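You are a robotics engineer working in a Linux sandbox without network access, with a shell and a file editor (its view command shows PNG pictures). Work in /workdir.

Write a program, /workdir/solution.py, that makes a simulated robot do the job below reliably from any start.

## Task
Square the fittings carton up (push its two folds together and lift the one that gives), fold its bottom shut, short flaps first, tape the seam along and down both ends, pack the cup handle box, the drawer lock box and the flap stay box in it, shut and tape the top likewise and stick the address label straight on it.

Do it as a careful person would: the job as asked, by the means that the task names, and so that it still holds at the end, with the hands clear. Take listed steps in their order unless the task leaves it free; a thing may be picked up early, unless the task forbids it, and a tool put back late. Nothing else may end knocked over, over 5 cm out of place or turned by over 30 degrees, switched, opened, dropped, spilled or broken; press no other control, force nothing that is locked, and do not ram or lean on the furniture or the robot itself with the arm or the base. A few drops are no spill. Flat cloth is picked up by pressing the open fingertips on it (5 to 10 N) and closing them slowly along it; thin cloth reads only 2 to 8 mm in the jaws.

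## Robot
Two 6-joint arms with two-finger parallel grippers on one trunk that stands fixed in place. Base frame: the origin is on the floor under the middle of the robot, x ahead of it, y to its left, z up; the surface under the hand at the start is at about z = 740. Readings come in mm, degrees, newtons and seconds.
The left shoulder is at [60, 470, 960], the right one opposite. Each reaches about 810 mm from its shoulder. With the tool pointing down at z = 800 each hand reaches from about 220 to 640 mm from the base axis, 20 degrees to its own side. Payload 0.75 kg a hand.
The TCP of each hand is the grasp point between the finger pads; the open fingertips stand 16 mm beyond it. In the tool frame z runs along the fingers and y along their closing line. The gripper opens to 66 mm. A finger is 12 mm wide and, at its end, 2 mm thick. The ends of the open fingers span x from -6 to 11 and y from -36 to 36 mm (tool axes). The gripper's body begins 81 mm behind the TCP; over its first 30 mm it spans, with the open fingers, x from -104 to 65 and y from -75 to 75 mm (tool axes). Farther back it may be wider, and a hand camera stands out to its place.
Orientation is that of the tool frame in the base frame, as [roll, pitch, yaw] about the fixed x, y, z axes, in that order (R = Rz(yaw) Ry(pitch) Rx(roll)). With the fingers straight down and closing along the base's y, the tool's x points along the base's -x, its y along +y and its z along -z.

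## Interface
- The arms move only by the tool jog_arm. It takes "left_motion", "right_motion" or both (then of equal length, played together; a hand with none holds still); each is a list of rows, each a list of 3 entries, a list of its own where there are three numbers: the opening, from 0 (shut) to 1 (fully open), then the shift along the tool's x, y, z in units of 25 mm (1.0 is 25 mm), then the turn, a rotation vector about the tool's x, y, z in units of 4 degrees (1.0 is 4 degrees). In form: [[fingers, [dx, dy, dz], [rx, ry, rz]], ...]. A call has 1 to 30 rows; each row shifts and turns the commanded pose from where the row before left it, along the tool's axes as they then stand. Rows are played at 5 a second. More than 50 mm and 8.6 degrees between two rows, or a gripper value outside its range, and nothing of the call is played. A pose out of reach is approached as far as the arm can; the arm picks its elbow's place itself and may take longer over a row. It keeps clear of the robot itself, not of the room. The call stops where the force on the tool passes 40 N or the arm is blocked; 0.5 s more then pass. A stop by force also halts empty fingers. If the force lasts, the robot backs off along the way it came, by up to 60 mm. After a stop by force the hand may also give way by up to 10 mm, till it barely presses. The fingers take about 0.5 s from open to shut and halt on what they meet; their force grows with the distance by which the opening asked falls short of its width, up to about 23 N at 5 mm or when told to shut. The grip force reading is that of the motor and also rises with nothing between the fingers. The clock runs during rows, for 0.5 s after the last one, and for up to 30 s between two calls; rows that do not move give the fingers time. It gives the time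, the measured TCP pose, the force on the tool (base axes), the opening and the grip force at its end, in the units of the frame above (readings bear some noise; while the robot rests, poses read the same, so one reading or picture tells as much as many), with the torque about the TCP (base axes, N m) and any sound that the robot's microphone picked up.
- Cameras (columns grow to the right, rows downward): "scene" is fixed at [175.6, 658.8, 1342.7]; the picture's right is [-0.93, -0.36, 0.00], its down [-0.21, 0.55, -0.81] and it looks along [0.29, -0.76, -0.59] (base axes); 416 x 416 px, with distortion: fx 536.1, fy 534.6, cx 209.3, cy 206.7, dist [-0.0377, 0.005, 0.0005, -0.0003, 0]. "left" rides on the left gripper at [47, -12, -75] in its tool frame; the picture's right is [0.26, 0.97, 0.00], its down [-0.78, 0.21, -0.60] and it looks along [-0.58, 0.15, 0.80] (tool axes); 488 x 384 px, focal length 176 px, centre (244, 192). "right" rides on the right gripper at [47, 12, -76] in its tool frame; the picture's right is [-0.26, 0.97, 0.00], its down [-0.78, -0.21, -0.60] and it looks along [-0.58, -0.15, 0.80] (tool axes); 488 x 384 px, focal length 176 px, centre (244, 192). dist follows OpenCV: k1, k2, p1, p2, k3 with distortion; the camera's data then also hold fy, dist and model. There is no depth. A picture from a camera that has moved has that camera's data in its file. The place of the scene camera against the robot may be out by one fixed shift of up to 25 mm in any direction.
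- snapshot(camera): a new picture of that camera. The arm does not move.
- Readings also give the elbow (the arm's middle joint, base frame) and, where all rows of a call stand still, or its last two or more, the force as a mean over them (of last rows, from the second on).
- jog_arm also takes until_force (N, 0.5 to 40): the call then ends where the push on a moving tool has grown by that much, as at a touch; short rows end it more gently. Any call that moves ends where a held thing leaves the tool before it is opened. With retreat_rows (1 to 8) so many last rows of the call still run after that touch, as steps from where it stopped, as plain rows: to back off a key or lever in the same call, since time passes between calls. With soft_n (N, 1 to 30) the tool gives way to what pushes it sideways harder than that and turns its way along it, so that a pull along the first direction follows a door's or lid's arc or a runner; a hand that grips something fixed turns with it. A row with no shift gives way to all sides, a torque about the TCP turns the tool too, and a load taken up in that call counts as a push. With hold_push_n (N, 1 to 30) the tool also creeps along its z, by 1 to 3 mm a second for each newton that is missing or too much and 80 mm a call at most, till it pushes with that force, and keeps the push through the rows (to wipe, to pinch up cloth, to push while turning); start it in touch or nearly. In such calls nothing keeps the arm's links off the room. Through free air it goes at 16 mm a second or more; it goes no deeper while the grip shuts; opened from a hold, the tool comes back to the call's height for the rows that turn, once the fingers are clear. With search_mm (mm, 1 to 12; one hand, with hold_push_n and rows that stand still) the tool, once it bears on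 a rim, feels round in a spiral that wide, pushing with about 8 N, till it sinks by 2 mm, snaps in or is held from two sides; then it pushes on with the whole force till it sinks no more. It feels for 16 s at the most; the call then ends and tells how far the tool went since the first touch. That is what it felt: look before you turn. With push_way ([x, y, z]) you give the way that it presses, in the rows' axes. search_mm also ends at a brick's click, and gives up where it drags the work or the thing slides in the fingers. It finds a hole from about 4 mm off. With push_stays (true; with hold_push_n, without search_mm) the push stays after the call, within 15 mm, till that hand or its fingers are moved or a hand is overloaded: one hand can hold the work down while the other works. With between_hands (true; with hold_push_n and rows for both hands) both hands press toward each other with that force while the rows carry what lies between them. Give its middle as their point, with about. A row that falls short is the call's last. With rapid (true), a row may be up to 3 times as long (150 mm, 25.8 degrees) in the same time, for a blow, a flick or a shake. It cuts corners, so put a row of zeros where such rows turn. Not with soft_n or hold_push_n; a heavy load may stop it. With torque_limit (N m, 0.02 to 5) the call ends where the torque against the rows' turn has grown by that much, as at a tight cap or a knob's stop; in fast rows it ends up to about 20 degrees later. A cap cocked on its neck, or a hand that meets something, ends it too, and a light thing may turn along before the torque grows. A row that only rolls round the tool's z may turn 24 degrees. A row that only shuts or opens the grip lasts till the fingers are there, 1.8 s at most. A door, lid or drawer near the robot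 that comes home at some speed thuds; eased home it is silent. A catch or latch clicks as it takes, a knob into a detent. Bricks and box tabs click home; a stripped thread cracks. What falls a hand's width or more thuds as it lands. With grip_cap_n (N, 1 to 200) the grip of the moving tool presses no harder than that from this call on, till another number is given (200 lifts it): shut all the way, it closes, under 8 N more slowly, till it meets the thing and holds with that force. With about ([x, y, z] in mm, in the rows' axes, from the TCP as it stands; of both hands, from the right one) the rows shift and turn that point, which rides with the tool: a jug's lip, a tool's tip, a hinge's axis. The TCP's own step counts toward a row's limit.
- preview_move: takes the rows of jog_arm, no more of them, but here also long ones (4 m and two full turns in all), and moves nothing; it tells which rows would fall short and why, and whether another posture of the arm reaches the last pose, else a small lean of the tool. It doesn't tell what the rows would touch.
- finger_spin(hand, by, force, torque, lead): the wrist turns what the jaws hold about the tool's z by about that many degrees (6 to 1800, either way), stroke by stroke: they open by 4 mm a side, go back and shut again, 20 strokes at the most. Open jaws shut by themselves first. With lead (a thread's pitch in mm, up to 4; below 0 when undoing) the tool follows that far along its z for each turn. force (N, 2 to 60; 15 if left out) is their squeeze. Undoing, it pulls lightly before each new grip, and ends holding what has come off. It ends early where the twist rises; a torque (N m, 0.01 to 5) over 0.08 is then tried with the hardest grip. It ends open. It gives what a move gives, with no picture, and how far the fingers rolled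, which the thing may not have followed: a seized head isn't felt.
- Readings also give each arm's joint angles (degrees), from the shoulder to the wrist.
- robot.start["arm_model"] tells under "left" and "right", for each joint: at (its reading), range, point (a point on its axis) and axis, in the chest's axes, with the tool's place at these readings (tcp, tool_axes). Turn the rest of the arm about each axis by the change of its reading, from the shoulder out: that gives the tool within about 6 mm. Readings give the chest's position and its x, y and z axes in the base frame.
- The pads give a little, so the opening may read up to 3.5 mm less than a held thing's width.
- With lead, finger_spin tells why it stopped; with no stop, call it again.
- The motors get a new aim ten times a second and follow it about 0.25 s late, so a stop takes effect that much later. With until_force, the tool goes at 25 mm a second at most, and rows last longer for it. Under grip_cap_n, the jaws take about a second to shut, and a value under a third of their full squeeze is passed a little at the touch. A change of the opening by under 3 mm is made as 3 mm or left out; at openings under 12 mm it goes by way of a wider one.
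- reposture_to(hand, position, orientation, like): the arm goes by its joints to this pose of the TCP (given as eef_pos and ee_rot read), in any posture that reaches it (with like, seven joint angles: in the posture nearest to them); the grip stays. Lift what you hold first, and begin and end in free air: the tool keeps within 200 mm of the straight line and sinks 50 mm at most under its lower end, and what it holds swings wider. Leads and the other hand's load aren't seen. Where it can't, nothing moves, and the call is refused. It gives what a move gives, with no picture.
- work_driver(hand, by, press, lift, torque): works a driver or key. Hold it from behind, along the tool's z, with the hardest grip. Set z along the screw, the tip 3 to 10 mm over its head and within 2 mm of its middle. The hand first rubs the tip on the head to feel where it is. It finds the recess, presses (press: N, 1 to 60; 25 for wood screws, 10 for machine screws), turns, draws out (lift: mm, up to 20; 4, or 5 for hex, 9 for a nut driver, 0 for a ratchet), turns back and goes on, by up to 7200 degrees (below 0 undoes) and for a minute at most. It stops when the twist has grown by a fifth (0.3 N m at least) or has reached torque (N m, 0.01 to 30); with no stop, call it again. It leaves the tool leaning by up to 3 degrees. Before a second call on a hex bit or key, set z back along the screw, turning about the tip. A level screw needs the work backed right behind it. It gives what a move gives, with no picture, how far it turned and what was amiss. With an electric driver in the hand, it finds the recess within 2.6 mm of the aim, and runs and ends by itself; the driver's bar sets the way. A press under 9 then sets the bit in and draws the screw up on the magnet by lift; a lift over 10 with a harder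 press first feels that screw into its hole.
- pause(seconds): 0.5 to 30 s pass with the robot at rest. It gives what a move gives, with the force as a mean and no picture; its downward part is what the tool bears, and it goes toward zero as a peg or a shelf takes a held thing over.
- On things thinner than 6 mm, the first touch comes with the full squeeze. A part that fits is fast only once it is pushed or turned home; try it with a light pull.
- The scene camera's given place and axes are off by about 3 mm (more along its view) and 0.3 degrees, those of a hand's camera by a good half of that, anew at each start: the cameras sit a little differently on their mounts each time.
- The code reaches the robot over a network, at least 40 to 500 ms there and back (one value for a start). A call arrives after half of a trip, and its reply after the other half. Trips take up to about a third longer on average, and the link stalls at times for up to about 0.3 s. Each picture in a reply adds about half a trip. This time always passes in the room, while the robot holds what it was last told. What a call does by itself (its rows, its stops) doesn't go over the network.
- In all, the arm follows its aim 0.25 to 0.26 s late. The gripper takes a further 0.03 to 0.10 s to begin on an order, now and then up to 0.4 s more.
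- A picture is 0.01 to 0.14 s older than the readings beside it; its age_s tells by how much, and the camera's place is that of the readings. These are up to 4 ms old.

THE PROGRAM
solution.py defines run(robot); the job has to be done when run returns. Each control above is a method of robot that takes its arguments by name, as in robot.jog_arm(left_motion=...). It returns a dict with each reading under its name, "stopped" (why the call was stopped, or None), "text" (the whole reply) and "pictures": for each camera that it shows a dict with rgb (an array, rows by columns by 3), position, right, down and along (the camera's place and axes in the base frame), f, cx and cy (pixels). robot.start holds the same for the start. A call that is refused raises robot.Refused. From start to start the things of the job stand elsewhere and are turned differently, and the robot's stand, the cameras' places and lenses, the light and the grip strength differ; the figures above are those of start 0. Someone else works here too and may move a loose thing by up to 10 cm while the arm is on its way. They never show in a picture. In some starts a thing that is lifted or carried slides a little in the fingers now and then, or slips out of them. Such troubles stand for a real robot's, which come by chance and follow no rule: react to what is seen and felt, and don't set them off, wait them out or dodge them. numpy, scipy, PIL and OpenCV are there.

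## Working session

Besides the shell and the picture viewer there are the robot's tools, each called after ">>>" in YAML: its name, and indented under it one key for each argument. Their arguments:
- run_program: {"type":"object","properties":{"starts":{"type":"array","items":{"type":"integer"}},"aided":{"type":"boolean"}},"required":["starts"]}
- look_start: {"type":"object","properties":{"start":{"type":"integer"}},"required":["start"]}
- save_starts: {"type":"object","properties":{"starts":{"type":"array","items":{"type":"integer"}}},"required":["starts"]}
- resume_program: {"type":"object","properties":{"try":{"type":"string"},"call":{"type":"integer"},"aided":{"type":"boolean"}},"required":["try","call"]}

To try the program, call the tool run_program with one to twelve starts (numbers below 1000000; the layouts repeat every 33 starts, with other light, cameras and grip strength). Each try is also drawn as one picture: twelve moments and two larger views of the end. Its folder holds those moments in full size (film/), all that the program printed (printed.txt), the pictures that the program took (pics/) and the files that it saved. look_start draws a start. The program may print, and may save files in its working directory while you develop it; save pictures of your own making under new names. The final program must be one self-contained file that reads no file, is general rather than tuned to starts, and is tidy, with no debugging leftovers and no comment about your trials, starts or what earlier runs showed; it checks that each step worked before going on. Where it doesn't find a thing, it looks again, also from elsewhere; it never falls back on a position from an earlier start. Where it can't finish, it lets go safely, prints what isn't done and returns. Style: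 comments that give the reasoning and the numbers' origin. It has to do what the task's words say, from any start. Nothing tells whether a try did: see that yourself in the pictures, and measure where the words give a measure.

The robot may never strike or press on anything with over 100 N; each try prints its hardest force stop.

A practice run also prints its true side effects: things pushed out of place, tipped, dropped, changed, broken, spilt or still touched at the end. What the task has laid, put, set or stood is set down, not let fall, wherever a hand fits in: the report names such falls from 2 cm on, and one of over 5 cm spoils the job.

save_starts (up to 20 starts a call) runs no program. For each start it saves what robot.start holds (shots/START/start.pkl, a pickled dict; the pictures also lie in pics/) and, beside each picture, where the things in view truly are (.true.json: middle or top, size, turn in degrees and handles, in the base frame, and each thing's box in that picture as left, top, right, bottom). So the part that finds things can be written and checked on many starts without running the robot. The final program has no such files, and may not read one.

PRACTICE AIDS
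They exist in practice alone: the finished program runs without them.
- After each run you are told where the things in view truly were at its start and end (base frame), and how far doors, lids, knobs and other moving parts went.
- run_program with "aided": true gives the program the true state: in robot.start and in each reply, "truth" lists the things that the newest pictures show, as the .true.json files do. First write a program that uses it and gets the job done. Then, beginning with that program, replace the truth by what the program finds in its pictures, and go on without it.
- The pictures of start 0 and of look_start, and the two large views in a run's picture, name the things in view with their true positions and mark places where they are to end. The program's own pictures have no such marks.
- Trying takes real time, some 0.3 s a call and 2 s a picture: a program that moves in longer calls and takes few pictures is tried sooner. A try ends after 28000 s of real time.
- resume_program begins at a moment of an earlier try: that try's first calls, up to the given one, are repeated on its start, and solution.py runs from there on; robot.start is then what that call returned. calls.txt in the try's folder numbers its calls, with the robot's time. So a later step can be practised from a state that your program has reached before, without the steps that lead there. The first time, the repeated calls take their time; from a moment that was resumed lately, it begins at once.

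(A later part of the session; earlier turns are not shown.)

```bash
cd /workdir && cat src/1_motion*
```

```text
from contextlib import suppress
from itertools import combinations, islice, product
from typing import NamedTuple

import cv2
import numpy as np
from scipy.optimize import minimize
from scipy.sparse import csr_matrix
from scipy.sparse.csgraph import connected_components
from scipy.spatial.transform import Rotation

X, Y, Z = np.eye(3)
TABLE = 740.0


class Hitch(Exception):
    """A step did not go as planned. The caller backs off, looks again and retries."""


def demand(condition, trouble):
    if not condition:
        raise Hitch(trouble)


# ---------------------------------------------------------------- geometry

def sin(degrees):
    return np.sin(np.radians(degrees))


def cos(degrees):
    return np.cos(np.radians(degrees))


def wrap(degrees, period=360.0):
    return (degrees + period / 2) % period - period / 2


def size(v):
    return float(np.linalg.norm(v))


def unit(v):
    return np.asarray(v, float) / size(v)


def point(xy, z):
    return np.array([xy[0], xy[1], z], float)


def heading(degrees):
    return np.array([cos(degrees), sin(degrees), 0.0])


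def bearing(v):
    return float(np.degrees(np.arctan2(v[1], v[0])))


def turn(axis, degrees):
    x, y, z = unit(axis)
    K = np.array([[0, -z, y], [z, 0, -x], [-y, x, 0]])
    return np.eye(3) + sin(degrees) * K + (1 - cos(degrees)) * K @ K


def rotation(vector):
    return Rotation.from_rotvec(vector, degrees=True).as_matrix()


def rotation_vector(R):
    return Rotation.from_matrix(R).as_rotvec(degrees=True)


def frame(z, x):
    z = unit(z)
    x = unit(x - z * (x @ z))
    return np.column_stack([x, np.cross(z, x), z])


def lean(way, degrees, camera_up=False):
    """Fingers down, tipped towards the level direction `way`, the jaws closing across it."""
    up = way * cos(degrees) + Z * sin(degrees)
    return frame(way * sin(degrees) - Z * cos(degrees), up if camera_up else -up)


def between(a, b, share):
    return a[0] + (b[0] - a[0]) * share, a[1] @ rotation(rotation_vector(a[1].T @ b[1]) * share)


def steps(a, b, mm, degrees):
    return int(np.ceil(max(size(b[0] - a[0]) / mm, size(rotation_vector(a[1].T @ b[1])) / degrees, 1)))


# ---------------------------------------------------------------- arms

TIPS = 16.0     # the fingertips stand this far beyond the TCP
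JAWS = 66.0     # widest opening


class Aim(NamedTuple):
    """A waypoint: the place of the fingertips' middle, the tool's axes, the opening in mm
    (None: as it is), a force to put on the work, and where it acts, measured from the tips."""
    p: np.ndarray
    R: np.ndarray
    gap: float = None
    push: np.ndarray = np.zeros(3)
    at: np.ndarray = np.zeros(3)

    def moved(self, by):
        return self._replace(p=self.p + by)

    def opened(self, gap):
        return self._replace(gap=gap)


class Arm:
    """One arm: its links and ranges (those of the robot's arm_model), and what it was last told."""
    LOW = np.array([-175.0, -104, 26, -175, -105, -175])   # the elbow is kept 15 degrees off straight
    HIGH = np.array([175.0, 70, 178, 175, 126, 175])
    UPPER, FORE, HAND = np.array([60.0, 0, 300]), 300.0, 199.7 + TIPS
    GIVE = np.array([0.6, 0.25, 0.27, 0.5, 0.4, 3.5])   # degrees per N m, measured by pressing

    def __init__(self, name):
        self.name = name
        self.side = 1 if name == "left" else -1
        self.shoulder = np.array([60.0, 470.0 * self.side, 960.0])
        self.offset = np.zeros(6)    # true joint angles less the readings
        self.mount = np.zeros(6)     # the camera's true seat against the given one: mm, degrees
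        self.trim = np.zeros(6)      # the lag that the friction model leaves over
        self.drift = np.zeros(6)     # the way in which each joint last moved, -1 to 1
        self.cast = np.zeros(3)      # the camera's colour cast
        self.load = 0.0, np.zeros(3)   # the weight in the jaws, and its middle in the tool's axes
        self.aim = self.q = self.command = None

    def chain(self, q):
        """The tips' pose, with a point on each joint's axis and that axis."""
        s = -self.side
        R1 = turn(Z, s * q[0])
        R2 = R1 @ turn(Y, q[1])
        R3 = R2 @ turn(Y, q[2])
        R4 = R3 @ turn(Z, s * q[3])
        R = R4 @ turn(Y, q[4]) @ turn(Z, s * q[5])
        elbow = self.shoulder + R2 @ self.UPPER
        wrist = elbow + R3[:, 2] * self.FORE
        points = np.array([self.shoulder, self.shoulder, elbow, elbow, wrist, wrist])
        axes = np.array([s * Z, R1[:, 1], R1[:, 1], s * R3[:, 2], R4[:, 1], s * R[:, 2]])
        return wrist + R[:, 2] * self.HAND, R, points, axes

    def solve(self, p, R):
        """The joint angles for a pose, with the wrist bent either way; none if out of reach."""
        s, w = -self.side, p - R[:, 2] * self.HAND - self.shoulder
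        a, b, d = size(self.UPPER), self.FORE, size(w)
        if d > a + b - 3:
            return []
        kink = np.arctan2(self.UPPER[0], self.UPPER[2])
        q2 = np.arctan2(size(w[:2]), w[2]) - np.arccos((a * a + d * d - b * b) / (2 * a * d)) - kink
        q3 = np.pi - np.arccos((a * a + b * b - d * d) / (2 * a * b)) + kink
        M = (turn(Z, bearing(w)) @ turn(Y, np.degrees(q2 + q3))).T @ R
        return [np.degrees([s * np.arctan2(w[1], w[0]), q2, q3, s * np.arctan2(k * M[1, 2], k * M[0, 2]),
                            k * np.arccos(np.clip(M[2, 2], -1, 1)), s * np.arctan2(k * M[2, 1], -k * M[2, 0])])
                for k in (1, -1)]

    def room(self, q):
        """Degrees to the nearest joint end, or to the straight wrist, where the arm can't follow."""
        return min((q - self.LOW).min(), (self.HIGH - q).min(), abs(q[4]) - 8)

    def follow(self, q, aims):
        """The least room on straight lines from the joint angles q through the aims."""
        least, last = self.room(q), self.chain(q)[:2]
        for aim in aims:
            n = steps(last, aim, 40, 8)
            for k in range(1, n + 1):
                options = self.solve(*between(last, aim, k / n))
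                if not options or np.abs(options[int(q[4] < 0)] - q).max() > 70:
                    return -np.inf
                q = options[int(q[4] < 0)]
                least = min(least, self.room(q))
            last = aim
        return least

    def told(self, q, aim):
        """The pose to ask for so that the soft joints end at q, pushing as the aim says."""
        p, R, points, axes = self.chain(q)
        elbow, wrist = points[2], points[4]
        # Link masses in kg and the lags in degrees are fitted to readings of free moves:
        # each joint trails by its friction, the shoulder's growing with the weight that it bears.
        masses = ((0.8, 0.3 * self.shoulder + 0.7 * elbow), (0.75, (elbow + wrist) / 2), (1.05, wrist + R[:, 2] * 66))
        weight = 9.81e-3 * sum(m * (c - self.shoulder) @ np.cross(axes[1], Z) for m, c in masses)
        lag = -self.drift * np.array([0.08, 0.065 * weight + 0.22, 0.45, 0.0, 0.2, 0.1])
        lag[1] += 0.065 * weight - 0.1
        for force, at in ((aim.push, aim.at), (Z * self.load[0], R @ self.load[1])):
            lag -= self.GIVE * np.sum(axes * np.cross((p + at - points) / 1000, force), axis=1)
        p, R = self.chain(q - self.offset - lag - self.trim)[:2]
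        return p - R[:, 2] * TIPS, R


class Body:
    """Both arms, moved in the true base frame."""

    def __init__(self, robot):
        self.robot, self.reply, self.heard = robot, robot.start, ""
        self.left, self.right = self.arms = Arm("left"), Arm("right")
        self.take_stock()

    def joints(self, arm):
        return np.delete(self.reply[arm.name + "_joint angles"], 2)   # the third is a dummy

    def read(self, arm):
        return (np.array(self.reply[arm.name + "_eef_pos"]),
                Rotation.from_euler("xyz", self.reply[arm.name + "_ee_rot"], degrees=True).as_matrix())

    def gap(self, arm):
        return self.reply[arm.name + "_opening"]

    def force(self, arm):
        return np.array(self.reply[arm.name + "_wrist_force"])

    def pose(self, arm):
        """Where the fingertips truly are."""
        p, R = self.read(arm)
        return corrected(arm, self.joints(arm), arm.offset, p + R[:, 2] * TIPS, R)

    def lag(self, arm):
        return self.pose(arm)[0] - arm.aim.p

    def take_stock(self, *arms):
        """At the start and after a stop the commanded pose is the measured one."""
        for arm in arms or self.arms:
            arm.command = self.read(arm)
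            self.reckon(arm)

    def reckon(self, arm):
        arm.q, arm.aim = self.joints(arm) + arm.offset, Aim(*self.pose(arm), arm.aim.gap if arm.aim else JAWS)

    def trim(self, *arms):
        """In free air, what a hand falls short by is added to its later commands."""
        for arm in arms or self.arms:
            arm.trim = np.clip(arm.trim + self.joints(arm) + arm.offset - arm.q, -2.5, 2.5)

    def call(self, name, **arguments):
        try:
            self.reply = getattr(self.robot, name)(**arguments)
        except self.robot.Refused as refusal:
            raise Hitch(f"{name} was refused: {refusal}") from None
        self.heard += self.reply.get("heard", "")

    def move(self, plan, mm=35, degrees=7, rest=1, holding=None, **options):
        """Takes each arm of the plan through its aims on straight lines, the arms in step, at so
        many mm and degrees a row. `holding` is the width of a thing that must stay in the jaws."""
        plan = {arm: [aims] if isinstance(aims, Aim) else list(aims) for arm, aims in plan.items()}
        count = max(map(len, plan.values()))
        plan = {arm: aims + aims[-1:] * (count - len(aims)) for arm, aims in plan.items()}
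        for _ in range(4):
            rows = self.lay_out(plan, mm, degrees, rest)
            leg = self.play(rows, options)
            demand(not holding or min(map(self.gap, plan)) > holding - 9, "the thing has left the fingers")
            if leg is None:
                return
            # Springy card or a box just let go counts as a held thing leaving: go on from there.
            plan = {arm: aims[leg:] for arm, aims in plan.items()}
        raise Hitch("the move keeps being stopped")

    def lay_out(self, plan, mm, degrees, rest):
        """Rows of (number of the leg, {arm: (aim, joint angles)})."""
        rows, last = [], {arm: (arm.aim, arm.q) for arm in plan}
        for leg, ends in enumerate(zip(*plan.values())):
            begins = [last[arm][0] for arm in plan]
            n = max(steps(a, b, mm, degrees) for a, b in zip(begins, ends))
            for share in np.arange(1, n + 1) / n:
                for arm, a, b in zip(plan, begins, ends):
                    aim = Aim(*between(a, b, share), a.gap if b.gap is None else b.gap,
                              a.push + (b.push - a.push) * share, a.at + (b.at - a.at) * share)
                    options = arm.solve(aim.p, aim.R)
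                    if not options:
                        raise Hitch(f"the {arm.name} hand can't reach {aim.p.round()}")
                    last[arm] = aim, min(options, key=lambda q: size(q - last[arm][1]))
                rows.append((leg, dict(last)))
        return rows + rows[-1:] * rest

    def play(self, rows, options):
        """Plays the rows; gives the leg at which a held thing left the tool, if one did."""
        while rows:
            arms, legs = list(rows[0][1]), []
            before = {arm: (arm.aim, arm.q, arm.command, arm.drift) for arm in arms}
            motions = {arm.name + "_motion": [] for arm in arms}
            while rows and len(legs) <= 27:
                (leg, row), rows = rows[0], rows[1:]
                told = {}
                for arm, (aim, q) in row.items():
                    arm.drift = np.clip(arm.drift + (q - arm.q) / 0.4, -1, 1)
                    arm.aim, arm.q, told[arm] = aim, q, arm.told(q, aim)
                n = max(steps(arm.command, told[arm], 49, 8.4) for arm in arms)
                legs += [leg] * n
                for arm in arms:
                    for k in range(n, 0, -1):
                        (p0, R0), (p, R) = arm.command, between(arm.command, told[arm], 1 / k)
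                        motions[arm.name + "_motion"].append([float(arm.aim.gap / JAWS), (R0.T @ (p - p0) / 25).tolist(),
                                                              (rotation_vector(R0.T @ R) / 4).tolist()])
                        arm.command = p, R
            try:
                self.call("jog_arm", **motions, **options)
            except Hitch:
                for arm, state in before.items():
                    arm.aim, arm.q, arm.command, arm.drift = state
                raise
            stopped = self.reply["stopped"]
            short = [text for key, text in self.reply.items() if "out of reach" in key]
            if stopped:
                self.take_stock()
                if "held thing" not in stopped:
                    raise Hitch(stopped)
                return legs[int(stopped.split("row ")[1].split()[0].strip(":")) - 1]
            if short:
                self.take_stock(*arms)
                raise Hitch(short[0])
        return None

    def enter(self, plan, **options):
        """Brings each arm through free air to the first of its aims, with the wrist bent the way
        that leaves room for the others too. If no straight line leads there, it goes by its joints."""
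        straight = {}
        for arm, aims in plan.items():
            aims = [aims] if isinstance(aims, Aim) else aims
            if arm.follow(arm.q, aims) > 3:
                if steps(arm.aim, aims[0], 0.1, 0.1) > 1 or aims[0].gap not in (None, arm.aim.gap):
                    straight[arm] = aims[0]
                continue
            postures = [(min(arm.follow(q, aims[1:]), 20) - size(q - arm.q) / 50, q) for q in arm.solve(*aims[0][:2])]
            room, q = max(postures, key=lambda posture: posture[0], default=(-np.inf, None))
            if room < -8:
                raise Hitch(f"the {arm.name} hand can't work at {aims[0].p.round()}")
            arm.drift, arm.trim = np.clip((q - arm.q) / 0.4, -1, 1), np.zeros(6)
            aim = aims[0].opened(arm.aim.gap)
            p, R = arm.told(q, aim)
            self.call("reposture_to", hand=arm.name, position=p.tolist(), like=np.insert(q - arm.offset, 2, 0).tolist(),
                      orientation=Rotation.from_matrix(R).as_euler("xyz", degrees=True).tolist())
            if self.reply["stopped"]:
                self.take_stock()
                raise Hitch(self.reply["stopped"])
            arm.aim, arm.q, arm.command = aim, q, (p, R)
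            if aims[0].gap not in (None, aim.gap):
                straight[arm] = aims[0]
        if straight:
            self.move(straight, **options)

    def picture(self, arm):
        return View(self.robot.snapshot(camera=arm.name)["pictures"][arm.name], arm, self)


def corrected(arm, readings, offset, p, R):
    """A pose that rides on the hand, moved from where the motors place it to where it is."""
    p0, R0 = arm.chain(readings)[:2]
    p1, R1 = arm.chain(readings + offset)[:2]
    return p1 + R1 @ R0.T @ (p - p0), R1 @ R0.T @ R
```

```bash
cd /workdir && cat src/2_sight.py src/3_things.py
```

```text
# ---------------------------------------------------------------- pictures

# Hue, its tolerance in degrees, and the saturation at a thing's edge: about half of its own.
TINTS = {"card": (32, 14, 0.17), "tape": (29, 10, 0.45), "red": (3, 12, 0.22),
         "green": (134, 24, 0.17), "blue": (220, 20, 0.17)}


class View:
    """A picture from a hand's camera, with the camera's true place."""

    def __init__(self, picture, arm, body):
        self.rgb, self.arm, self.readings = np.asarray(picture["rgb"]), arm, body.joints(arm)
        U, _, V = np.linalg.svd(np.column_stack([picture["right"], picture["down"], picture["along"]]))
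        self.p, self.R = self.given = np.array(picture["position"], float), U @ V
        self.f, self.centre = picture["f"], np.array([picture["cx"], picture["cy"]]) - 0.5
        # The hand's own fingers, wedges that widen from the tips, hide a part of the picture.
        (p, R), half = body.read(arm), body.gap(arm) / 2
        wedge = np.array([(x, half + y, z) for back, front, thick, z in ((-4, 9, 3, 17), (-11, 30, 30, -55), (-10, 20, 60, -80))
                          for x in (back, front) for y in (0, thick)])
        self.clear = grown(self.outline([p + wedge * (1, side, 1) @ R.T for side in (1, -1)]), 2) == 0
        self.p, self.R = self.seat(arm.offset, arm.mount)
        # Table and walls are nearly white and fill most of the picture: they give the colour cast.
        lit = self.rgb[::3, ::3].reshape(-1, 3).astype(np.float32)
        casts = np.log(lit[(lit.max(1) < 250) & (lit.min(1) > 70)])
        casts -= casts.mean(1, keepdims=True)
        for reach in (0.12, 0.06, 0.04):
            near = casts[np.abs(casts - arm.cast).max(1) < reach]
            if len(near) > 1500:
                arm.cast = np.median(near, 0)
        balanced = cv2.GaussianBlur(self.rgb / np.exp(arm.cast) / 255, (0, 0), 0.6).astype(np.float32)
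        self.hue, saturation, value = cv2.split(cv2.cvtColor(balanced, cv2.COLOR_RGB2HSV))
        self.light = value / np.percentile(value, 85)
        self.saturation = saturation * self.light / (self.light + 0.08)   # the dark is too noisy to have a colour

    def seat(self, offset, mount):
        p, R = corrected(self.arm, self.readings, offset, *self.given)
        return p + R @ mount[:3], R @ rotation(mount[3:])

    def rays(self, pixels):
        """Lines of sight in the camera's axes."""
        return np.column_stack([(pixels - self.centre) / self.f, np.ones(len(pixels))])

    def pixels(self, points):
        seen = (points - self.p) @ self.R
        return seen[..., :2] / np.maximum(seen[..., 2:], 4) * self.f + self.centre

    def sample(self, layer, points):
        """A layer's values at a grid of points; nought where the camera doesn't see them."""
        return cv2.remap((layer * self.clear).astype(np.float32), self.pixels(points).astype(np.float32), None, cv2.INTER_LINEAR)

    def outline(self, parts, covers=()):
        """The pixels that show one of these convex parts and none of the covers."""
        canvas = np.zeros(self.rgb.shape[:2], np.uint8)
        for value, bodies in ((1, parts), (0, covers)):
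            for corners in bodies:
                cv2.fillConvexPoly(canvas, cv2.convexHull((self.pixels(corners) * 16).astype(np.int32)), value, shift=4)
        return canvas

    def tint(self, name):
        """From -1 to 1: whether a pixel has this colour."""
        hue, tolerance, edge = TINTS[name]
        fitting = np.clip(2 - 1.5 * np.abs(wrap(self.hue - hue)) / tolerance, 0, 1)
        return np.clip((self.saturation * fitting - edge) / 0.08, -1, 1)

    def evidence(self, *names, filled=False, behind=()):
        """What each pixel says for or against a thing of these colours being there. The bare table
        speaks against it; dark or otherwise coloured things hardly do, for they may stand in front."""
        votes, clear = np.max([self.tint(name) for name in names], 0), self.clear & (grown(self.outline(behind), 3) == 0)
        if filled:   # a box is a coloured frame round white print
            solid = np.zeros(votes.shape, np.uint8)
            for contour in cv2.findContours(grown((votes > 0) & clear, 2), cv2.RETR_EXTERNAL, cv2.CHAIN_APPROX_SIMPLE)[0]:
                cv2.fillConvexPoly(solid, cv2.convexHull(contour), 1)
            votes[grown(1 - solid, 3) == 0] = 1
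        bare = (self.light > 0.42) & (self.saturation < 0.3)
        return (np.where((votes < 0) & ~bare, 0.15 * votes, votes) * clear).astype(np.float32)

    def darkness(self):
        votes = np.clip((0.5 - cv2.medianBlur(self.light, 5)) / 0.15, -1, 1)
        return (np.where(self.saturation < 0.3, votes, -0.15) * self.clear).astype(np.float32)


def level_grid(xs, ys, z):
    return np.stack(np.meshgrid(np.arange(*xs, 5.0), np.arange(*ys, 5.0), [z]), -1)[:, :, 0]


def grown(mask, pixels):
    return cv2.dilate(mask.astype(np.uint8), np.ones((2 * pixels + 1,) * 2, np.uint8))


def landmarks(view, tilt):
    """Lines of sight to the marks in a picture, and their looks. The picture is first redrawn for a
    camera that points down, tipped ahead by `tilt`, so that a surface looks alike from everywhere."""
    side, f = 720, 200
    to_ray = view.R.T @ frame(X * sin(tilt) - Z * cos(tilt), -Y) @ [[1, 0, -side / 2], [0, 1, -side / 2], [0, 0, f]]
    rays = np.dstack([*np.meshgrid(range(side), range(side)), np.ones((side, side))]) @ to_ray.T
    source = (rays[..., :2] / np.maximum(rays[..., 2:], 1) * view.f + view.centre).astype(np.float32)
    grey = cv2.createCLAHE(2.0, (4, 3)).apply(cv2.cvtColor(view.rgb, cv2.COLOR_RGB2GRAY))
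    grey = cv2.remap(grey, source, None, cv2.INTER_CUBIC, borderMode=cv2.BORDER_REPLICATE)
    hidden = cv2.remap(view.clear.astype(np.uint8), source, None, cv2.INTER_NEAREST) == 0
    sift = cv2.SIFT_create(2500, contrastThreshold=0.012, enable_precise_upscale=True)
    upright = {spot.pt: cv2.KeyPoint(*spot.pt, spot.size, 0, 0, spot.octave) for spot in sift.detect(grey, 1 - grown(hidden, 4))}
    spots, looks = sift.compute(grey, list(upright.values()))
    rays = np.array([(*spot.pt, 1) for spot in spots]) @ to_ray.T
    return rays / np.linalg.norm(rays, axis=1, keepdims=True), np.sqrt(looks / looks.sum(1, keepdims=True))


def calibrate(arms, views):
    """Finds each joint's zero and each camera's seat: with the right ones, all lines of sight to the
    same mark meet in a point. Gives the number of marks that both cameras have seen."""
    rays, owner, links = [], [], []
    for tilt in (0, 55):   # square on to the table, and to the leaflet
        found = []
        for number, view in enumerate(views):
            sights, looks = landmarks(view, tilt)
            found.append((len(rays), looks))
            rays += list(sights)
            owner += [number] * len(sights)
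        for (first, a), (second, b) in combinations(found, 2):
            unlike = np.sqrt(np.maximum(2 - 2 * a @ b.T, 0))
            best, two = unlike.argmin(1), np.partition(unlike, 1, axis=1)
            sure = np.flatnonzero((two[:, 0] < 0.8 * two[:, 1]) & (unlike.argmin(0)[best] == np.arange(len(a))))
            links += zip(first + sure, second + best[sure])
    rays, owner, links = np.array(rays), np.array(owner), np.array(links)
    # What to expect: degrees for the six joints, then mm and degrees for the camera's seat.
    spread = np.array([[1, 0.3, 0.3, 2.2, 2, 3], [1.3, 1.3, 1.8, 0.18, 0.18, 0.18]])

    def misses(x, sights, mark):
        """By how many pixels each line of sight misses its mark."""
        errors = dict(zip(arms, x.reshape(2, 2, 6) * spread))
        p, R = (np.array(part)[owner[sights]] for part in zip(*(view.seat(*errors[view.arm]) for view in views)))
        way, gather = np.einsum("nij,nj->ni", R, rays[sights]), csr_matrix((np.ones(len(mark)), (mark, np.arange(len(mark)))))
        across, far = np.eye(3) - way[:, :, None] * way[:, None], np.ones(len(mark))
        for _ in range(2):   # the second time, the nearer cameras count for more
            weighted = across / far[:, None, None] ** 2
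            A = (gather @ weighted.reshape(-1, 9)).reshape(-1, 3, 3) + 1e-14 * np.eye(3)
            places = np.linalg.solve(A, (gather @ np.einsum("nij,nj->ni", weighted, p))[..., None])[mark, :, 0]
            far = np.maximum(np.sum((places - p) * way, 1), 30)
        return np.cross(way, places - p) * (views[0].f / far[:, None]), far

    def settle(x, sights, mark, scales):
        for scale in scales:   # wrong matches count less and less
            miss, far = misses(x, sights, mark)
            J = np.column_stack([(misses(x + step, sights, mark)[0] - miss).ravel() / 0.01 for step in 0.01 * np.eye(24)])
            badness = np.bincount(mark, np.sum(miss ** 2, 1) + 1e4 * ((far < 60) | (far > 1500))) / np.bincount(mark)
            weight = np.repeat((1.5 * scale * (1 + badness[mark] / scale ** 2)) ** -2, 3)
            x = x - np.linalg.solve(J.T @ (J * weight[:, None]) + np.eye(24), J.T @ (weight * miss.ravel()) + x)
        return x, badness < 0.6

    # Pairs first. Joined up over many pictures, the good ones also tell how far off each mark is.
    x, good = settle(np.zeros(24), links.ravel(), np.repeat(np.arange(len(links)), 2), (8, 8, 4, 4, 2, 1, 1, 0.5))
    sights = np.unique(links[good])
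    groups = connected_components(csr_matrix((np.ones(good.sum()), links[good].T), (len(rays),) * 2))[1]
    mark = np.unique(groups[sights], return_inverse=True)[1]
    x, good = settle(x, sights, mark, (3, 2, 1, 1, 0.6, 0.6, 0.6))
    for arm, (offset, mount) in zip(arms, x.reshape(2, 2, 6) * spread):
        arm.offset, arm.mount = offset, mount
    for view in views:
        view.p, view.R = view.seat(view.arm.offset, view.arm.mount)
    sides = np.bincount(mark, [views[number].arm.side for number in owner[sights]])
    return int(np.sum(good & (np.abs(sides) < np.bincount(mark))))


class Match:
    """Lays the outline of a model, shape(numbers) -> (parts, covers), over the evidence in some views."""

    def __init__(self, views, layers, shape):
        self.views, self.layers, self.shape = views, layers, shape

    def score(self, numbers):
        model = self.shape(numbers)
        return sum(float(np.vdot(layer, view.outline(*model))) for view, layer in zip(self.views, self.layers))

    def refine(self, guess, spread, rounds=2):
        """Climbs from the guess. Numbers with no spread stay; those that the views leave open keep near the guess."""
        guess, free = np.array(guess, float), np.diag(spread)[np.nonzero(spread)]
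        x = np.zeros(len(free))
        for reach in (1, 0.4, 0.2)[:rounds]:
            x = minimize(lambda x: x @ x - self.score(guess + x @ free), x, method="Nelder-Mead",
                         options=dict(initial_simplex=x + reach * np.vstack([0 * x, np.eye(len(x))]), xatol=0.03, fatol=3)).x
        return guess + x @ free

    def best(self, guesses, spread, tries=3):
        """Refines the most promising of the guesses and gives the best outcome."""
        rough = [self.refine(guess, spread, 1) for guess in sorted(guesses, key=self.score)[-tries:]]
        return self.refine(max(rough, key=self.score), np.divide(spread, 2))

    def agreement(self, numbers):
        """From 0 to 1: the pixels that agree, against those that disagree within or close round the outline."""
        agree, disagree = 0, 150
        for view, layer in zip(self.views, self.layers):
            inside = view.outline(*self.shape(numbers))
            rim = grown(inside, 6) - inside
            agree += np.sum(layer * inside > 0.5)
            disagree += np.sum(layer * inside < -0.5) + np.sum(layer * rim > 0.5)
        return agree / (agree + disagree)

    def spots(self, height, width, count=3, xs=(150, 800), ys=(-850, 520)):
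        """The places on the table where most of the views show the thing's colour."""
        grid = level_grid(xs, ys, TABLE + height)
        votes = sum(view.sample(np.maximum(layer, -0.5), grid) for view, layer in zip(self.views, self.layers))
        votes, found = cv2.GaussianBlur(np.maximum(votes, 0), (0, 0), width / 20), []
        for _ in range(count):
            found.append(grid.reshape(-1, 3)[votes.argmax(), :2])
            votes[np.linalg.norm(grid[..., :2] - found[-1], axis=-1) < width] = -1
        return found


# ---------------------------------------------------------------- the things and their shapes

CORNERS = np.array(list(product((-0.5, 0.5), repeat=3)))
RING = np.array([(cos(a), sin(a), z) for a in range(0, 360, 15) for z in (-0.5, 0.5)])
BOXES = {"blue": (85, 52, 40), "red": (90, 45, 35), "green": (100, 55, 42)}   # in the order of packing
BOX_NAMES = {"blue": "drawer lock box", "red": "flap stay box", "green": "cup handle box"}


def placed(parts, p, R):
    return [p + corners @ R.T for corners in parts]


class Block(NamedTuple):
    """A cuboid that stands on the table, its length along the yaw."""
    x: float
    y: float
    yaw: float
    length: float
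    width: float
    height: float

    def at(self, along=0.0, across=0.0, z=TABLE):
        return point(self, z) + heading(self.yaw) * along + heading(self.yaw + 90) * across

    def corners(self):
        return self.at(z=TABLE + self.height / 2) + CORNERS * self[3:] @ turn(Z, self.yaw).T

    def rim(self):
        """Points round its foot."""
        return np.array([self.at(a * self.length, b * self.width) for side in (-0.5, 0.5)
                         for share in np.linspace(-0.5, 0.5, 9) for a, b in ((side, share), (share, side))])

    def distance(self, points):
        beyond = np.abs((points - self.at(z=TABLE + self.height / 2)) @ turn(Z, self.yaw)) - np.divide(self[3:], 2)
        return float(np.linalg.norm(np.maximum(beyond, 0), axis=-1).min())


# Points on the outside of a hand, from the fingertips: a finger's wedge, with the jaws shut, and the rest.
FINGER = np.array([(x * (8 + 0.35 * back), 3 + 0.4 * back, -back) for back in range(0, 73, 8) for x in (-1, 0, 1)])
HAND = np.array([*product((0, 43), range(-75, 76, 25), [-97]),                 # the fingers' rail
                 *product([65], (-25, 25), [-97]),                             # the camera
                 *product([-104], (-22, 22), (-116, -156)),                    # the housing opposite it
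                 *product((-30, 30), (-30, 30), (-140, -180, -220, -245))])    # the wrist


def hand(aims):
    return np.concatenate([aim.p + points @ aim.R.T for aim in aims
                           for finger in [FINGER + Y * aim.gap / 2] for points in (finger, finger * (1, -1, 1), HAND)])


# The carton's walls are 220 and 150 long and 101 high; the flaps are 76 deep and the board 3 thick.
LONG, SHORT, FLAP = 220.0, 150.0, 76.0
HINGE_LONG, HINGE_SHORT = 50.5, 47.0   # from the walls' middle
STRAIGHT, SHUT = (0, 0, 0), (90, 90, 90)


def carton_parts(shear, upper, lower):
    """Walls and flaps round the z axis, the long walls along x. Shear is the angle at the first fold:
    0 flat, 90 square. upper and lower tell how far the short flaps and each long one are folded."""
    slant = SHORT * heading(180 - shear)
    folds = np.array([X * LONG, X * LONG + slant, slant, 0 * X]) - (X * LONG + slant) / 2
    parts = []
    for k in range(4):
        a, b = folds[k], folds[(k + 1) % 4]
        along = unit(b - a)
        out, hinge = np.array([along[1], -along[0], 0]), HINGE_LONG if k % 2 else HINGE_SHORT
        middle, length = (a + b) / 2 + 1.5 * out, size(b - a)
        parts.append(middle + CORNERS @ [along * (length + 3), out * 3, Z * 2 * hinge])
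        for up, angles in ((Z, upper), (-Z, lower)):
            angle = angles[(0, 1, 0, 2)[k]]
            way, face = up * cos(angle) - out * sin(angle), out * cos(angle) + up * sin(angle)
            parts.append(middle + up * hinge + way * FLAP / 2 + CORNERS @ [along * (length - 4), face * 3, way * FLAP])
    return parts


class Carton(NamedTuple):
    """The carton, with its long walls along the yaw. It stands with one end up, or it lies on a long
    wall: then `upper` is the end that points away from the robot when the yaw is 90."""
    x: float
    y: float
    yaw: float
    shear: float = 90.0
    short: float = 0.0        # how far the upper flaps are folded
    long_left: float = 0.0
    long_right: float = 0.0
    lying: float = 0.0
    lower_shut: float = 0.0

    @property
    def u(self):
        return heading(self.yaw)

    @property
    def n(self):
        return heading(self.yaw - 90)

    @property
    def middle(self):
        """The middle of the walls."""
        if self.lying:
            return point(self, TABLE + 3.5 + SHORT / 2 * sin(self.shear))
        return point(self, TABLE + (52.5 if self.lower_shut else 126.0))

    @property
    def top(self):
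        """The middle of the upper end, once that is shut."""
        return self.middle + Z * (HINGE_LONG + 3.5)

    def block(self):
        """What it takes up of the room, flaps and all."""
        corners = (np.concatenate(self.parts()) - point(self, TABLE)) @ turn(Z, self.yaw)
        return Block(*self[:3], *2 * np.abs(corners[:, :2]).max(0), corners[:, 2].max())

    def parts(self):
        R = np.column_stack([self.u, Z, self.n]) if self.lying else turn(Z, self.yaw)
        return placed(carton_parts(self.shear, self[4:7], SHUT if self.lower_shut else STRAIGHT), self.middle, R)

    def put(self, xy, yaw):
        return self._replace(x=xy[0], y=xy[1], yaw=yaw)

    def towards(self, goal, share):
        x, y, yaw = np.add(self[:3], np.subtract(goal[:3], self[:3]) * share)
        return self.put((x, y), yaw)


# The tape gun in its own axes: from the handle's middle, x to the head, y to the side of the roll.
GUN = [CORNERS * (128, 18, 30) + (3, 0, 0), RING * (52, 52, 48) + (129, 24, 0)]
ROLLER = np.array([236.0, -32.5, 0])


class Gun(NamedTuple):
    """The tape gun on the table; `side` is 1 with the roll on its left, -1 when it is turned over."""
    x: float
    y: float
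    yaw: float
    side: float = 1.0

    def pose(self):
        return point(self, TABLE + 29), turn(Z, self.yaw) @ np.diag([1, self.side, self.side])

    def blocks(self):
        p, R = self.pose()
        return [Block(*(p + R @ middle)[:2], self.yaw, *sides) for middle, sides in (((3, 0, 0), (130, 20, 45)), ((160, 18, 0), (180, 130, 58)))]


def feeder_shape(numbers):
    """The dark feeder, 118 by 120 and 73 high, hidden in part by the label that sticks out at its front."""
    feeder = Block(*numbers, 116, 118, 73)
    return [feeder.corners()], [feeder.at(-26, 0, 815.5) + CORNERS * (114, 76, 0) @ turn(Z, feeder.yaw).T]


# ---------------------------------------------------------------- finding them

def find_table(views):
    """The table's near edge (x) and left edge (y): beyond them it is dark or coloured.
    What lies in the robot's shadow or out of sight isn't counted on."""
    grid, votes = level_grid((130, 560), (-450, 600), TABLE), -0.1
    for view in views:
        pale = np.where(view.saturation > 0.22, -1, np.clip((view.light - 0.52) / 0.1, -1, 1))
        votes += view.sample(np.where(view.evidence("card", *BOXES) > 0, 0.1, pale), grid)
    votes = np.clip(votes, -1, 1)
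    near = np.cumsum(votes[:140].sum(0)).argmin()
    left = np.cumsum(votes[:, near:].sum(1)).argmax()
    return grid[left, near, :2]


def find_feeder(views, xs, ys):
    match = Match(views, [view.darkness() for view in views], feeder_shape)
    numbers = max((match.best([(*xy, yaw) for yaw in range(-45, 46, 15)], (10, 10, 8), 2)
                   for xy in match.spots(45, 110, 4, xs, ys)), key=match.agreement)
    demand(match.agreement(numbers) > 0.5, "the label feeder isn't to be seen")
    return Block(*numbers, 118, 120, 75)


def find_box(views, colour, feeder, near=None):
    """A box on any of its faces; close to `near`, if that is given."""
    length, width, height = BOXES[colour]
    behind = np.concatenate(feeder_shape(feeder[:3]))
    match = Match(views, [view.evidence(colour, filled=True, behind=behind) for view in views], lambda box: ([Block(*box).corners()],))
    if near:
        found = [match.refine(near, (6, 6, 6, 0, 0, 0))]
    else:
        faces = ((length, width, height), (length, height, width), (width, height, length))
        found = [match.best([(*xy, yaw, *face) for yaw in range(0, 180, 30)], (8, 8, 15, 0, 0, 0), 2)
                 for xy in match.spots(20, 60) for face in faces]
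    box = max(found, key=match.agreement)
    demand(match.agreement(box) > 0.6, f"the {BOX_NAMES[colour]} isn't to be seen")
    return Block(*box)


def find_gun(views, near=None):
    match = Match(views, [view.evidence("red", "tape") for view in views], lambda gun: (placed(GUN, *Gun(*gun).pose()),))
    if near:
        gun = match.refine(near, (6, 6, 3, 0))
    else:   # the roll is what shows most
        gun = match.best([(*(xy - heading(yaw)[:2] * 125), yaw, side) for xy in match.spots(30, 100)
                          for yaw in range(0, 360, 20) for side in (1, -1)], (15, 15, 8, 0), 6)
    demand(match.agreement(gun) > 0.7, "the tape gun isn't to be seen")
    return Gun(gun[0], gun[1], wrap(gun[2]), gun[3])


def find_carton(views, *expected):
    """The carton in one of the expected states, near its expected place or else anywhere."""
    match = Match(views, [view.evidence("card") for view in views], lambda carton: (Carton(*carton).parts(),))

    def spread(carton):   # only long flaps that have been creased and aren't taped can stand at any angle
        loose = 8 * (10 < carton.long_left < 80)
        return 8, 8, 4, 0 if carton.lower_shut or carton.long_left > 80 else 4, 0, loose, loose, 0, 0

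    found = [match.refine(carton, spread(carton)) for carton in expected]
    if max(map(match.agreement, found)) < 0.9:
        found += [match.best([carton.put(xy, carton.yaw + by) for xy in match.spots(40, 200, 2) for by in range(-90, 90, 20)],
                             np.multiply(spread(carton), 2)) for carton in expected]
    carton = max(found, key=match.agreement)
    demand(match.agreement(carton) > 0.8, "the carton isn't to be seen as it should be")
    return Carton(*carton)


def find_flat_carton(views):
    """The flat carton, its yaw towards the fold that has the short wall on top. The outline is the same
    either way round; the slots between the flaps, 150 from that fold, tell which."""
    carton = find_carton(views, Carton(400, -250, 90, shear=3, lying=1))

    def slots(side):
        grid = np.array([[point(carton, 751) + carton.u * side * along + carton.n * across for along in range(25, 46)]
                         for across in (*range(-120, -60, 4), *range(60, 120, 4))])
        lights = [view.sample(view.light, grid) for view in views]
        return np.mean([1 - row.min() / np.median(row) for light in lights for row in light if row.min() > 0])

    return carton if slots(1) > slots(-1) else carton._replace(yaw=carton.yaw + 180)


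def still_there(views, carton):
    return Match(views, [view.evidence("card") for view in views], lambda carton: (carton.parts(),)).agreement(carton) > 0.0
```

```bash
cd /workdir && cat src/4_job.py
```

```text
# ---------------------------------------------------------------- the job

# Survey poses: the tips' place, the way and angle of the lean, and a roll about the fingers. Between
# them every joint turns widely, and both cameras see the leaflet, the boxes and the carton.
SURVEY = {"left": [((300, 230, 980), 0, -12, 0), ((400, 330, 970), -75, 40, 0), ((450, 150, 940), -100, 25, -30),
                   ((350, 30, 950), -10, 35, 0), ((300, 120, 1000), 30, 20, 20), ((430, 200, 1010), -30, -5, 0)],
          "right": [((300, -300, 980), 0, -12, 0), ((420, -470, 970), 60, 35, 0), ((470, -300, 950), 100, 25, 30),
                    ((340, -240, 950), 15, 35, 0), ((300, -400, 1000), -25, 15, -20), ((430, -480, 1010), 20, -5, 0)]}
REST = {"left": (310, 330, 1000.0), "right": (310, -450, 1000.0)}
PLATE = Block(60, 0, 0, 240, 1300, 150)   # the arms' base plate, with the 20 mm that the robot keeps from it


def gaze(target, way, tilt, far):
    """The fingers point at the target: the camera sees best along them."""
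    R = lean(heading(way), tilt)
    return Aim(target - R @ (20, 0, far), R, JAWS)


def reachable(arm, aims, room=5):
    aims = [aims] if isinstance(aims, Aim) else aims
    return any(arm.follow(q, aims[1:]) > room for q in arm.solve(*aims[0][:2]))


class Hands:
    """Ways of moving and looking that all the steps share."""

    def __init__(self, robot):
        self.body = Body(robot)
        self.left, self.right = self.arms = self.body.arms
        self.move = self.body.move

    def both(self, pose, *stations):
        """The plan that takes each arm through pose(arm, *station) for each station."""
        return {arm: [pose(arm, *station) for station in stations] for arm in self.arms}

    def approach(self, plan, **options):
        """Through free air to the plan's first aims, and on through the rest, ready for exact work."""
        self.body.enter(plan)
        if any(len(aims) > 1 for aims in plan.values()):
            self.move(plan, **options)
        self.body.trim(*plan)

    def bear(self, plan, force):
        """From 9 mm above its aim each hand sinks till it presses with this force; gives how far above the aim
        that is. Fingertips that can't slide are stiff, 4 N for each mm, so no picture is exact enough for it."""
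        free, heights = {arm: self.body.force(arm)[2] for arm in plan}, dict.fromkeys(plan, 9.0)
        for _ in range(14):
            self.move({arm: aim.moved(Z * heights[arm]) for arm, aim in plan.items()}, 8)
            missing = {arm: force - self.body.force(arm)[2] + free[arm] for arm in plan}
            if max(missing.values()) < 0:
                return heights
            for arm in plan:
                heights[arm] -= np.clip(missing[arm] / 3, 1.5, 4) * (missing[arm] >= 0)
        raise Hitch("there is nothing under the fingertips")

    def look(self, plan):
        self.body.enter(plan)
        return self.pictures(*plan)

    def vantage(self, arm, target, way, tilt, far=210):
        """The pose for a look at the target that comes nearest to this way and tilt."""
        for swing, by in sorted(product(range(-60, 61, 15), range(-20, 51, 10)), key=size):
            aim = gaze(target, way + swing, tilt + by, far)
            if reachable(arm, aim, 10):
                return aim
        raise Hitch(f"the {arm.name} hand can't get a look at {target.round()}")

    def pictures(self, *arms):
        return [self.body.picture(arm) for arm in arms]

    def grip(self, arm, gap=0):
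        self.move({arm: arm.aim.opened(gap)}, rest=3)

    def rest(self, *arms):
        """Up, and out of the way of the other arm."""
        for arm in arms:
            self.rise(arm)
        self.body.enter({arm: Aim(np.array(REST[arm.name]), lean(X, 0), JAWS) for arm in arms})

    def rise(self, arm, z=1010):
        """Straight up, as far as the reach allows."""
        for top in np.arange(z, arm.aim.p[2], -30):
            if arm.follow(arm.q, [arm.aim.moved(Z * (top - arm.aim.p[2]))]) > 0:
                return self.move({arm: Aim(point(arm.aim.p, top), arm.aim.R)})

    def withdraw(self):
        """After a hitch: lets go, and backs out along the fingers."""
        self.body.take_stock()
        for arm in self.arms:
            for way_out in (lambda: self.grip(arm, min(JAWS, self.body.gap(arm) + 25)),
                            lambda: self.move({arm: arm.aim.moved(Z * 15 - arm.aim.R[:, 2] * 50)}, mm=12),
                            lambda: self.rest(arm)):
                with suppress(Hitch):
                    way_out()

    def attempt(self, step, *arguments, tries=4):
        """Every step begins by looking, so after a hitch it can simply be begun again."""
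        for tries_left in range(tries - 1, -1, -1):
            try:
                return step(*arguments)
            except Hitch as hitch:
                print(f"{step.__name__.replace('_', ' ')}: {hitch}")
                self.withdraw()
                if not tries_left:
                    raise


class Bench(Hands):
    """What is known of the things on the table, and the handling of the small boxes."""

    def survey(self):
        views = self.pictures(*self.arms)
        for poses in zip(SURVEY["left"], SURVEY["right"]):
            views += self.look({arm: Aim(np.array(p, float), lean(heading(way), tilt) @ turn(Z, roll))
                                for arm, (p, way, tilt, roll) in zip(self.arms, poses)})
        demand(calibrate(self.arms, views) > 40, "too little is to be seen to check the arms by")
        for arm in self.arms:
            self.body.reckon(arm)
        self.near_edge, self.left_edge = find_table(views)
        self.feeder = find_feeder(views[::2], (self.near_edge + 120, 780), (-100, self.left_edge - 40))
        self.boxes = {colour: find_box(views[2::2], colour, self.feeder) for colour in BOXES}
        self.gun = self.gun_home = find_gun(views[1::2])
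        self.carton = find_flat_carton(views[1::2])

    def sweep(self, arm):
        """Views of this arm's side of the table, for a thing that isn't where it was."""
        self.rest(*self.arms)
        return [view for p, way, tilt, roll in SURVEY[arm.name]
                for view in self.look({arm: Aim(np.array(p, float) + Z * 60, lean(heading(way), tilt) @ turn(Z, roll))})]

    def obstacles(self, but=None):
        label = Block(*self.feeder.at(-70)[:2], self.feeder.yaw, 28, 76, 76)
        return [self.feeder, label, *self.gun.blocks()] + [box for colour, box in self.boxes.items() if colour != but]

    def clear(self, aims, but=None, margin=4):
        points = hand(aims)
        return all(thing.distance(points) > margin for thing in [PLATE, *self.obstacles(but)])

    def drag(self, routes, force=7):
        """Presses the shut fingertips on a thing's top and draws it along the routes."""
        self.approach({arm: [aims[0].moved(Z * 90), aims[0].moved(Z * 25)] for arm, aims in routes.items()})
        heights = self.bear({arm: aims[0] for arm, aims in routes.items()}, 4)
        self.move({arm: [aim._replace(push=force * (0.4 * unit(aims[-1].p - aims[0].p + 1e-3) - Z)).moved(Z * heights[arm]) for aim in aims]
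                   for arm, aims in routes.items()}, 14, 5)
        self.move({arm: [Aim(arm.aim.p + Z * up, arm.aim.R) for up in (8, 90)] for arm in routes}, 20)

    def pressing(self, arm, places, top, but=None, tilts=(15, 0, -20, 30, 45, 55)):
        """Aims for dragging through these places, leaning no more than need be; None if there are none."""
        for tilt, swing in product(tilts, (0, 25, -25, 50, -50)):
            aims = [Aim(point(xy, top), lean(heading(bearing(point(xy, 0) - arm.shoulder) + swing), tilt), 0) for xy in places]
            if reachable(arm, [aims[0].moved(Z * 90), *aims, aims[-1].moved(Z * 90)]) and self.clear(aims, but):
                return aims
        return None

    # ---- boxes

    def grip_on(self, box, way, offset, tilt=0, slack=20):
        """Jaws across the box, their pads 4 to 20 below its top, `offset` from its middle along `way`."""
        way = heading(box.yaw + way)
        return Aim(point(box.at() + way * offset, TABLE + box.height - 21), lean(way, tilt), min(JAWS, box.width + slack))

    def can_grip(self, colour, aim):
        return self.clear([aim], colour) and reachable(self.left, [aim.moved(Z * 120), aim])

    def grips(self, colour, box):
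        return ((way, offset, tilt, slack) for slack, tilt, offset, way in product((20, 9), (0, 20, 35), (0, 20, -20), (0, 180))
                if self.can_grip(colour, self.grip_on(box, way, offset, tilt, slack)))

    def packing_grips(self, colour, box, margin=0):
        """The ways in which it can be gripped near one end, with the carton standing by."""
        carton = self.carton if self.carton.lower_shut else Carton(max(305, self.near_edge + 90), 10, 90, lower_shut=1)
        return [way for way in (0, 180) if self.can_grip(colour, aim := self.grip_on(box, way, 28, 0, 20 + 2 * margin))
                and carton.block().distance(hand([aim])) > 4 + margin]

    def locate(self, colour):
        """Looks at a box from above its last place, and for it if it isn't there."""
        box = self.boxes[colour]
        views = self.look({self.left: self.vantage(self.left, box.at(), bearing(box.at() - self.left.shoulder), 10, 190)})
        try:
            self.boxes[colour] = find_box(views, colour, self.feeder)
        except Hitch:
            self.boxes[colour] = find_box(self.sweep(self.left), colour, self.feeder)

    def take(self, colour, *grip):
        """Grips a box, after a last look from just above it."""
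        arm, box = self.left, self.boxes[colour]
        self.rise(arm, 880)
        self.approach({arm: [self.grip_on(box, *grip).moved(Z * up) for up in (120, 70)]})
        seen = self.boxes[colour] = find_box(self.pictures(arm), colour, self.feeder, box)
        demand(size(np.subtract(seen, box)[:3]) < 15, f"the {BOX_NAMES[colour]} has been moved")
        aim = self.grip_on(seen, *grip)
        self.approach({arm: aim.moved(Z * 32)}, mm=15)
        self.move({arm: aim}, mm=10)
        self.grip(arm)
        demand(abs(self.body.gap(arm) - box.width + 2) < 5, f"the {BOX_NAMES[colour]} isn't in the jaws")

    def parking(self, colour):
        """Places on the left of the table, clear of the hands' work on the carton; the nearest first."""
        box = self.boxes[colour]
        spots = [box._replace(x=x, y=y, yaw=yaw) for x in np.arange(260, 640, 15) for y in np.arange(200, 420, 15) for yaw in (0, 45, 90, 135)]
        return (spot for spot in sorted(spots, key=lambda spot: size(np.subtract(spot, box)[:2]) + abs(wrap(spot.yaw - box.yaw, 180)) / 2)
                if self.parked(colour, spot, 8))

    def parked(self, colour, box, margin=0):
        rim = box.rim()
        return (rim[:, 1].min() > 165 + margin and box.y < self.left_edge - 25 - margin and box.x > self.near_edge + 25 + margin
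                and all(thing.distance(rim) > 15 + 2 * margin for thing in self.obstacles(colour))
                and self.packing_grips(colour, box, margin)
                and all(self.parked_box_stays_free(other, colour, box) for other in self.boxes if other != colour))

    def parked_box_stays_free(self, other, colour, box):
        neighbour = self.boxes[other]
        return neighbour.y < 190 or all(box.distance(hand([self.grip_on(neighbour, way, 28)])) > 4 for way in (0, 180))

    def park(self, colour):
        """Sets a box aside. One that the fingers can't get round is first drawn out by its top."""
        self.locate(colour)
        for _ in range(3):
            box = self.boxes[colour]
            if self.parked(colour, box):
                return
            grips = list(self.grips(colour, box))
            for spot, grip, by in ((spot, grip, by) for spot in islice(self.parking(colour), 12) for grip in grips for by in (0, 180)):
                spot = spot._replace(yaw=spot.yaw + by)
                start, end = self.grip_on(box, *grip), self.grip_on(spot, *grip)
                passed = [thing.height for thing in self.obstacles(colour)
                          if thing.distance(np.linspace(box.at(), spot.at(), 12)) < 70]
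                route = [aim.moved(Z * up).opened(0) for aim, up in zip((start, start, end, end), (0, *[max(passed, default=12) + 15] * 2, 12))]
                if self.can_grip(colour, end) and reachable(self.left, [start.moved(Z * 120), *route]):
                    self.take(colour, *grip)
                    self.boxes[colour] = box._replace(x=(box.x + spot.x) / 2, y=(box.y + spot.y) / 2)
                    self.move({self.left: route[1:]}, mm=25, holding=box.width)
                    self.move({self.left: end.opened(0)}, mm=5, rest=0)
                    self.grip(self.left, end.gap)
                    self.move({self.left: end.moved(Z * 90)}, mm=20)
                    self.boxes[colour] = spot
                    self.boxes[colour] = find_box(self.pictures(self.left), colour, self.feeder, spot)
                    break
            else:
                self.draw_out(colour)
        demand(self.parked(colour, self.boxes[colour]), f"the {BOX_NAMES[colour]} is still in the way")

    def draw_out(self, colour):
        """Either hand draws it to the nearest place where the left one can grip it, if need be pushing the carton."""
        box = self.boxes[colour]
        for avoided, far, way, arm in product(([self.carton.block()], []), (40, 80, 120, 160), range(0, 360, 20), self.arms):
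            places = np.linspace(box.at(), box.at() + far * heading(way), 5)
            goal, swept = box._replace(x=places[-1, 0], y=places[-1, 1]), np.concatenate([box.rim() + place - box.at() for place in places[1:]])
            if (goal.x > self.near_edge + 20 and goal.y < self.left_edge - 30
                    and all(thing.distance(swept) > 3 for thing in self.obstacles(colour) + avoided)
                    and len(list(islice(self.grips(colour, goal), 4))) == 4
                    and (aims := self.pressing(arm, places - 8 * heading(way), TABLE + box.height, colour))):
                self.rest(*self.arms)
                self.drag({arm: aims}, 3)
                self.boxes[colour] = goal
                self.rest(self.right)
                return self.locate(colour)
        raise Hitch(f"the {BOX_NAMES[colour]} can't be got at")

    def clear_the_way(self):
        for colour in sorted(self.boxes, key=lambda colour: size(self.boxes[colour].at() - (250, 300, TABLE))):
            if not self.parked(colour, self.boxes[colour]):
                self.attempt(self.park, colour)
```

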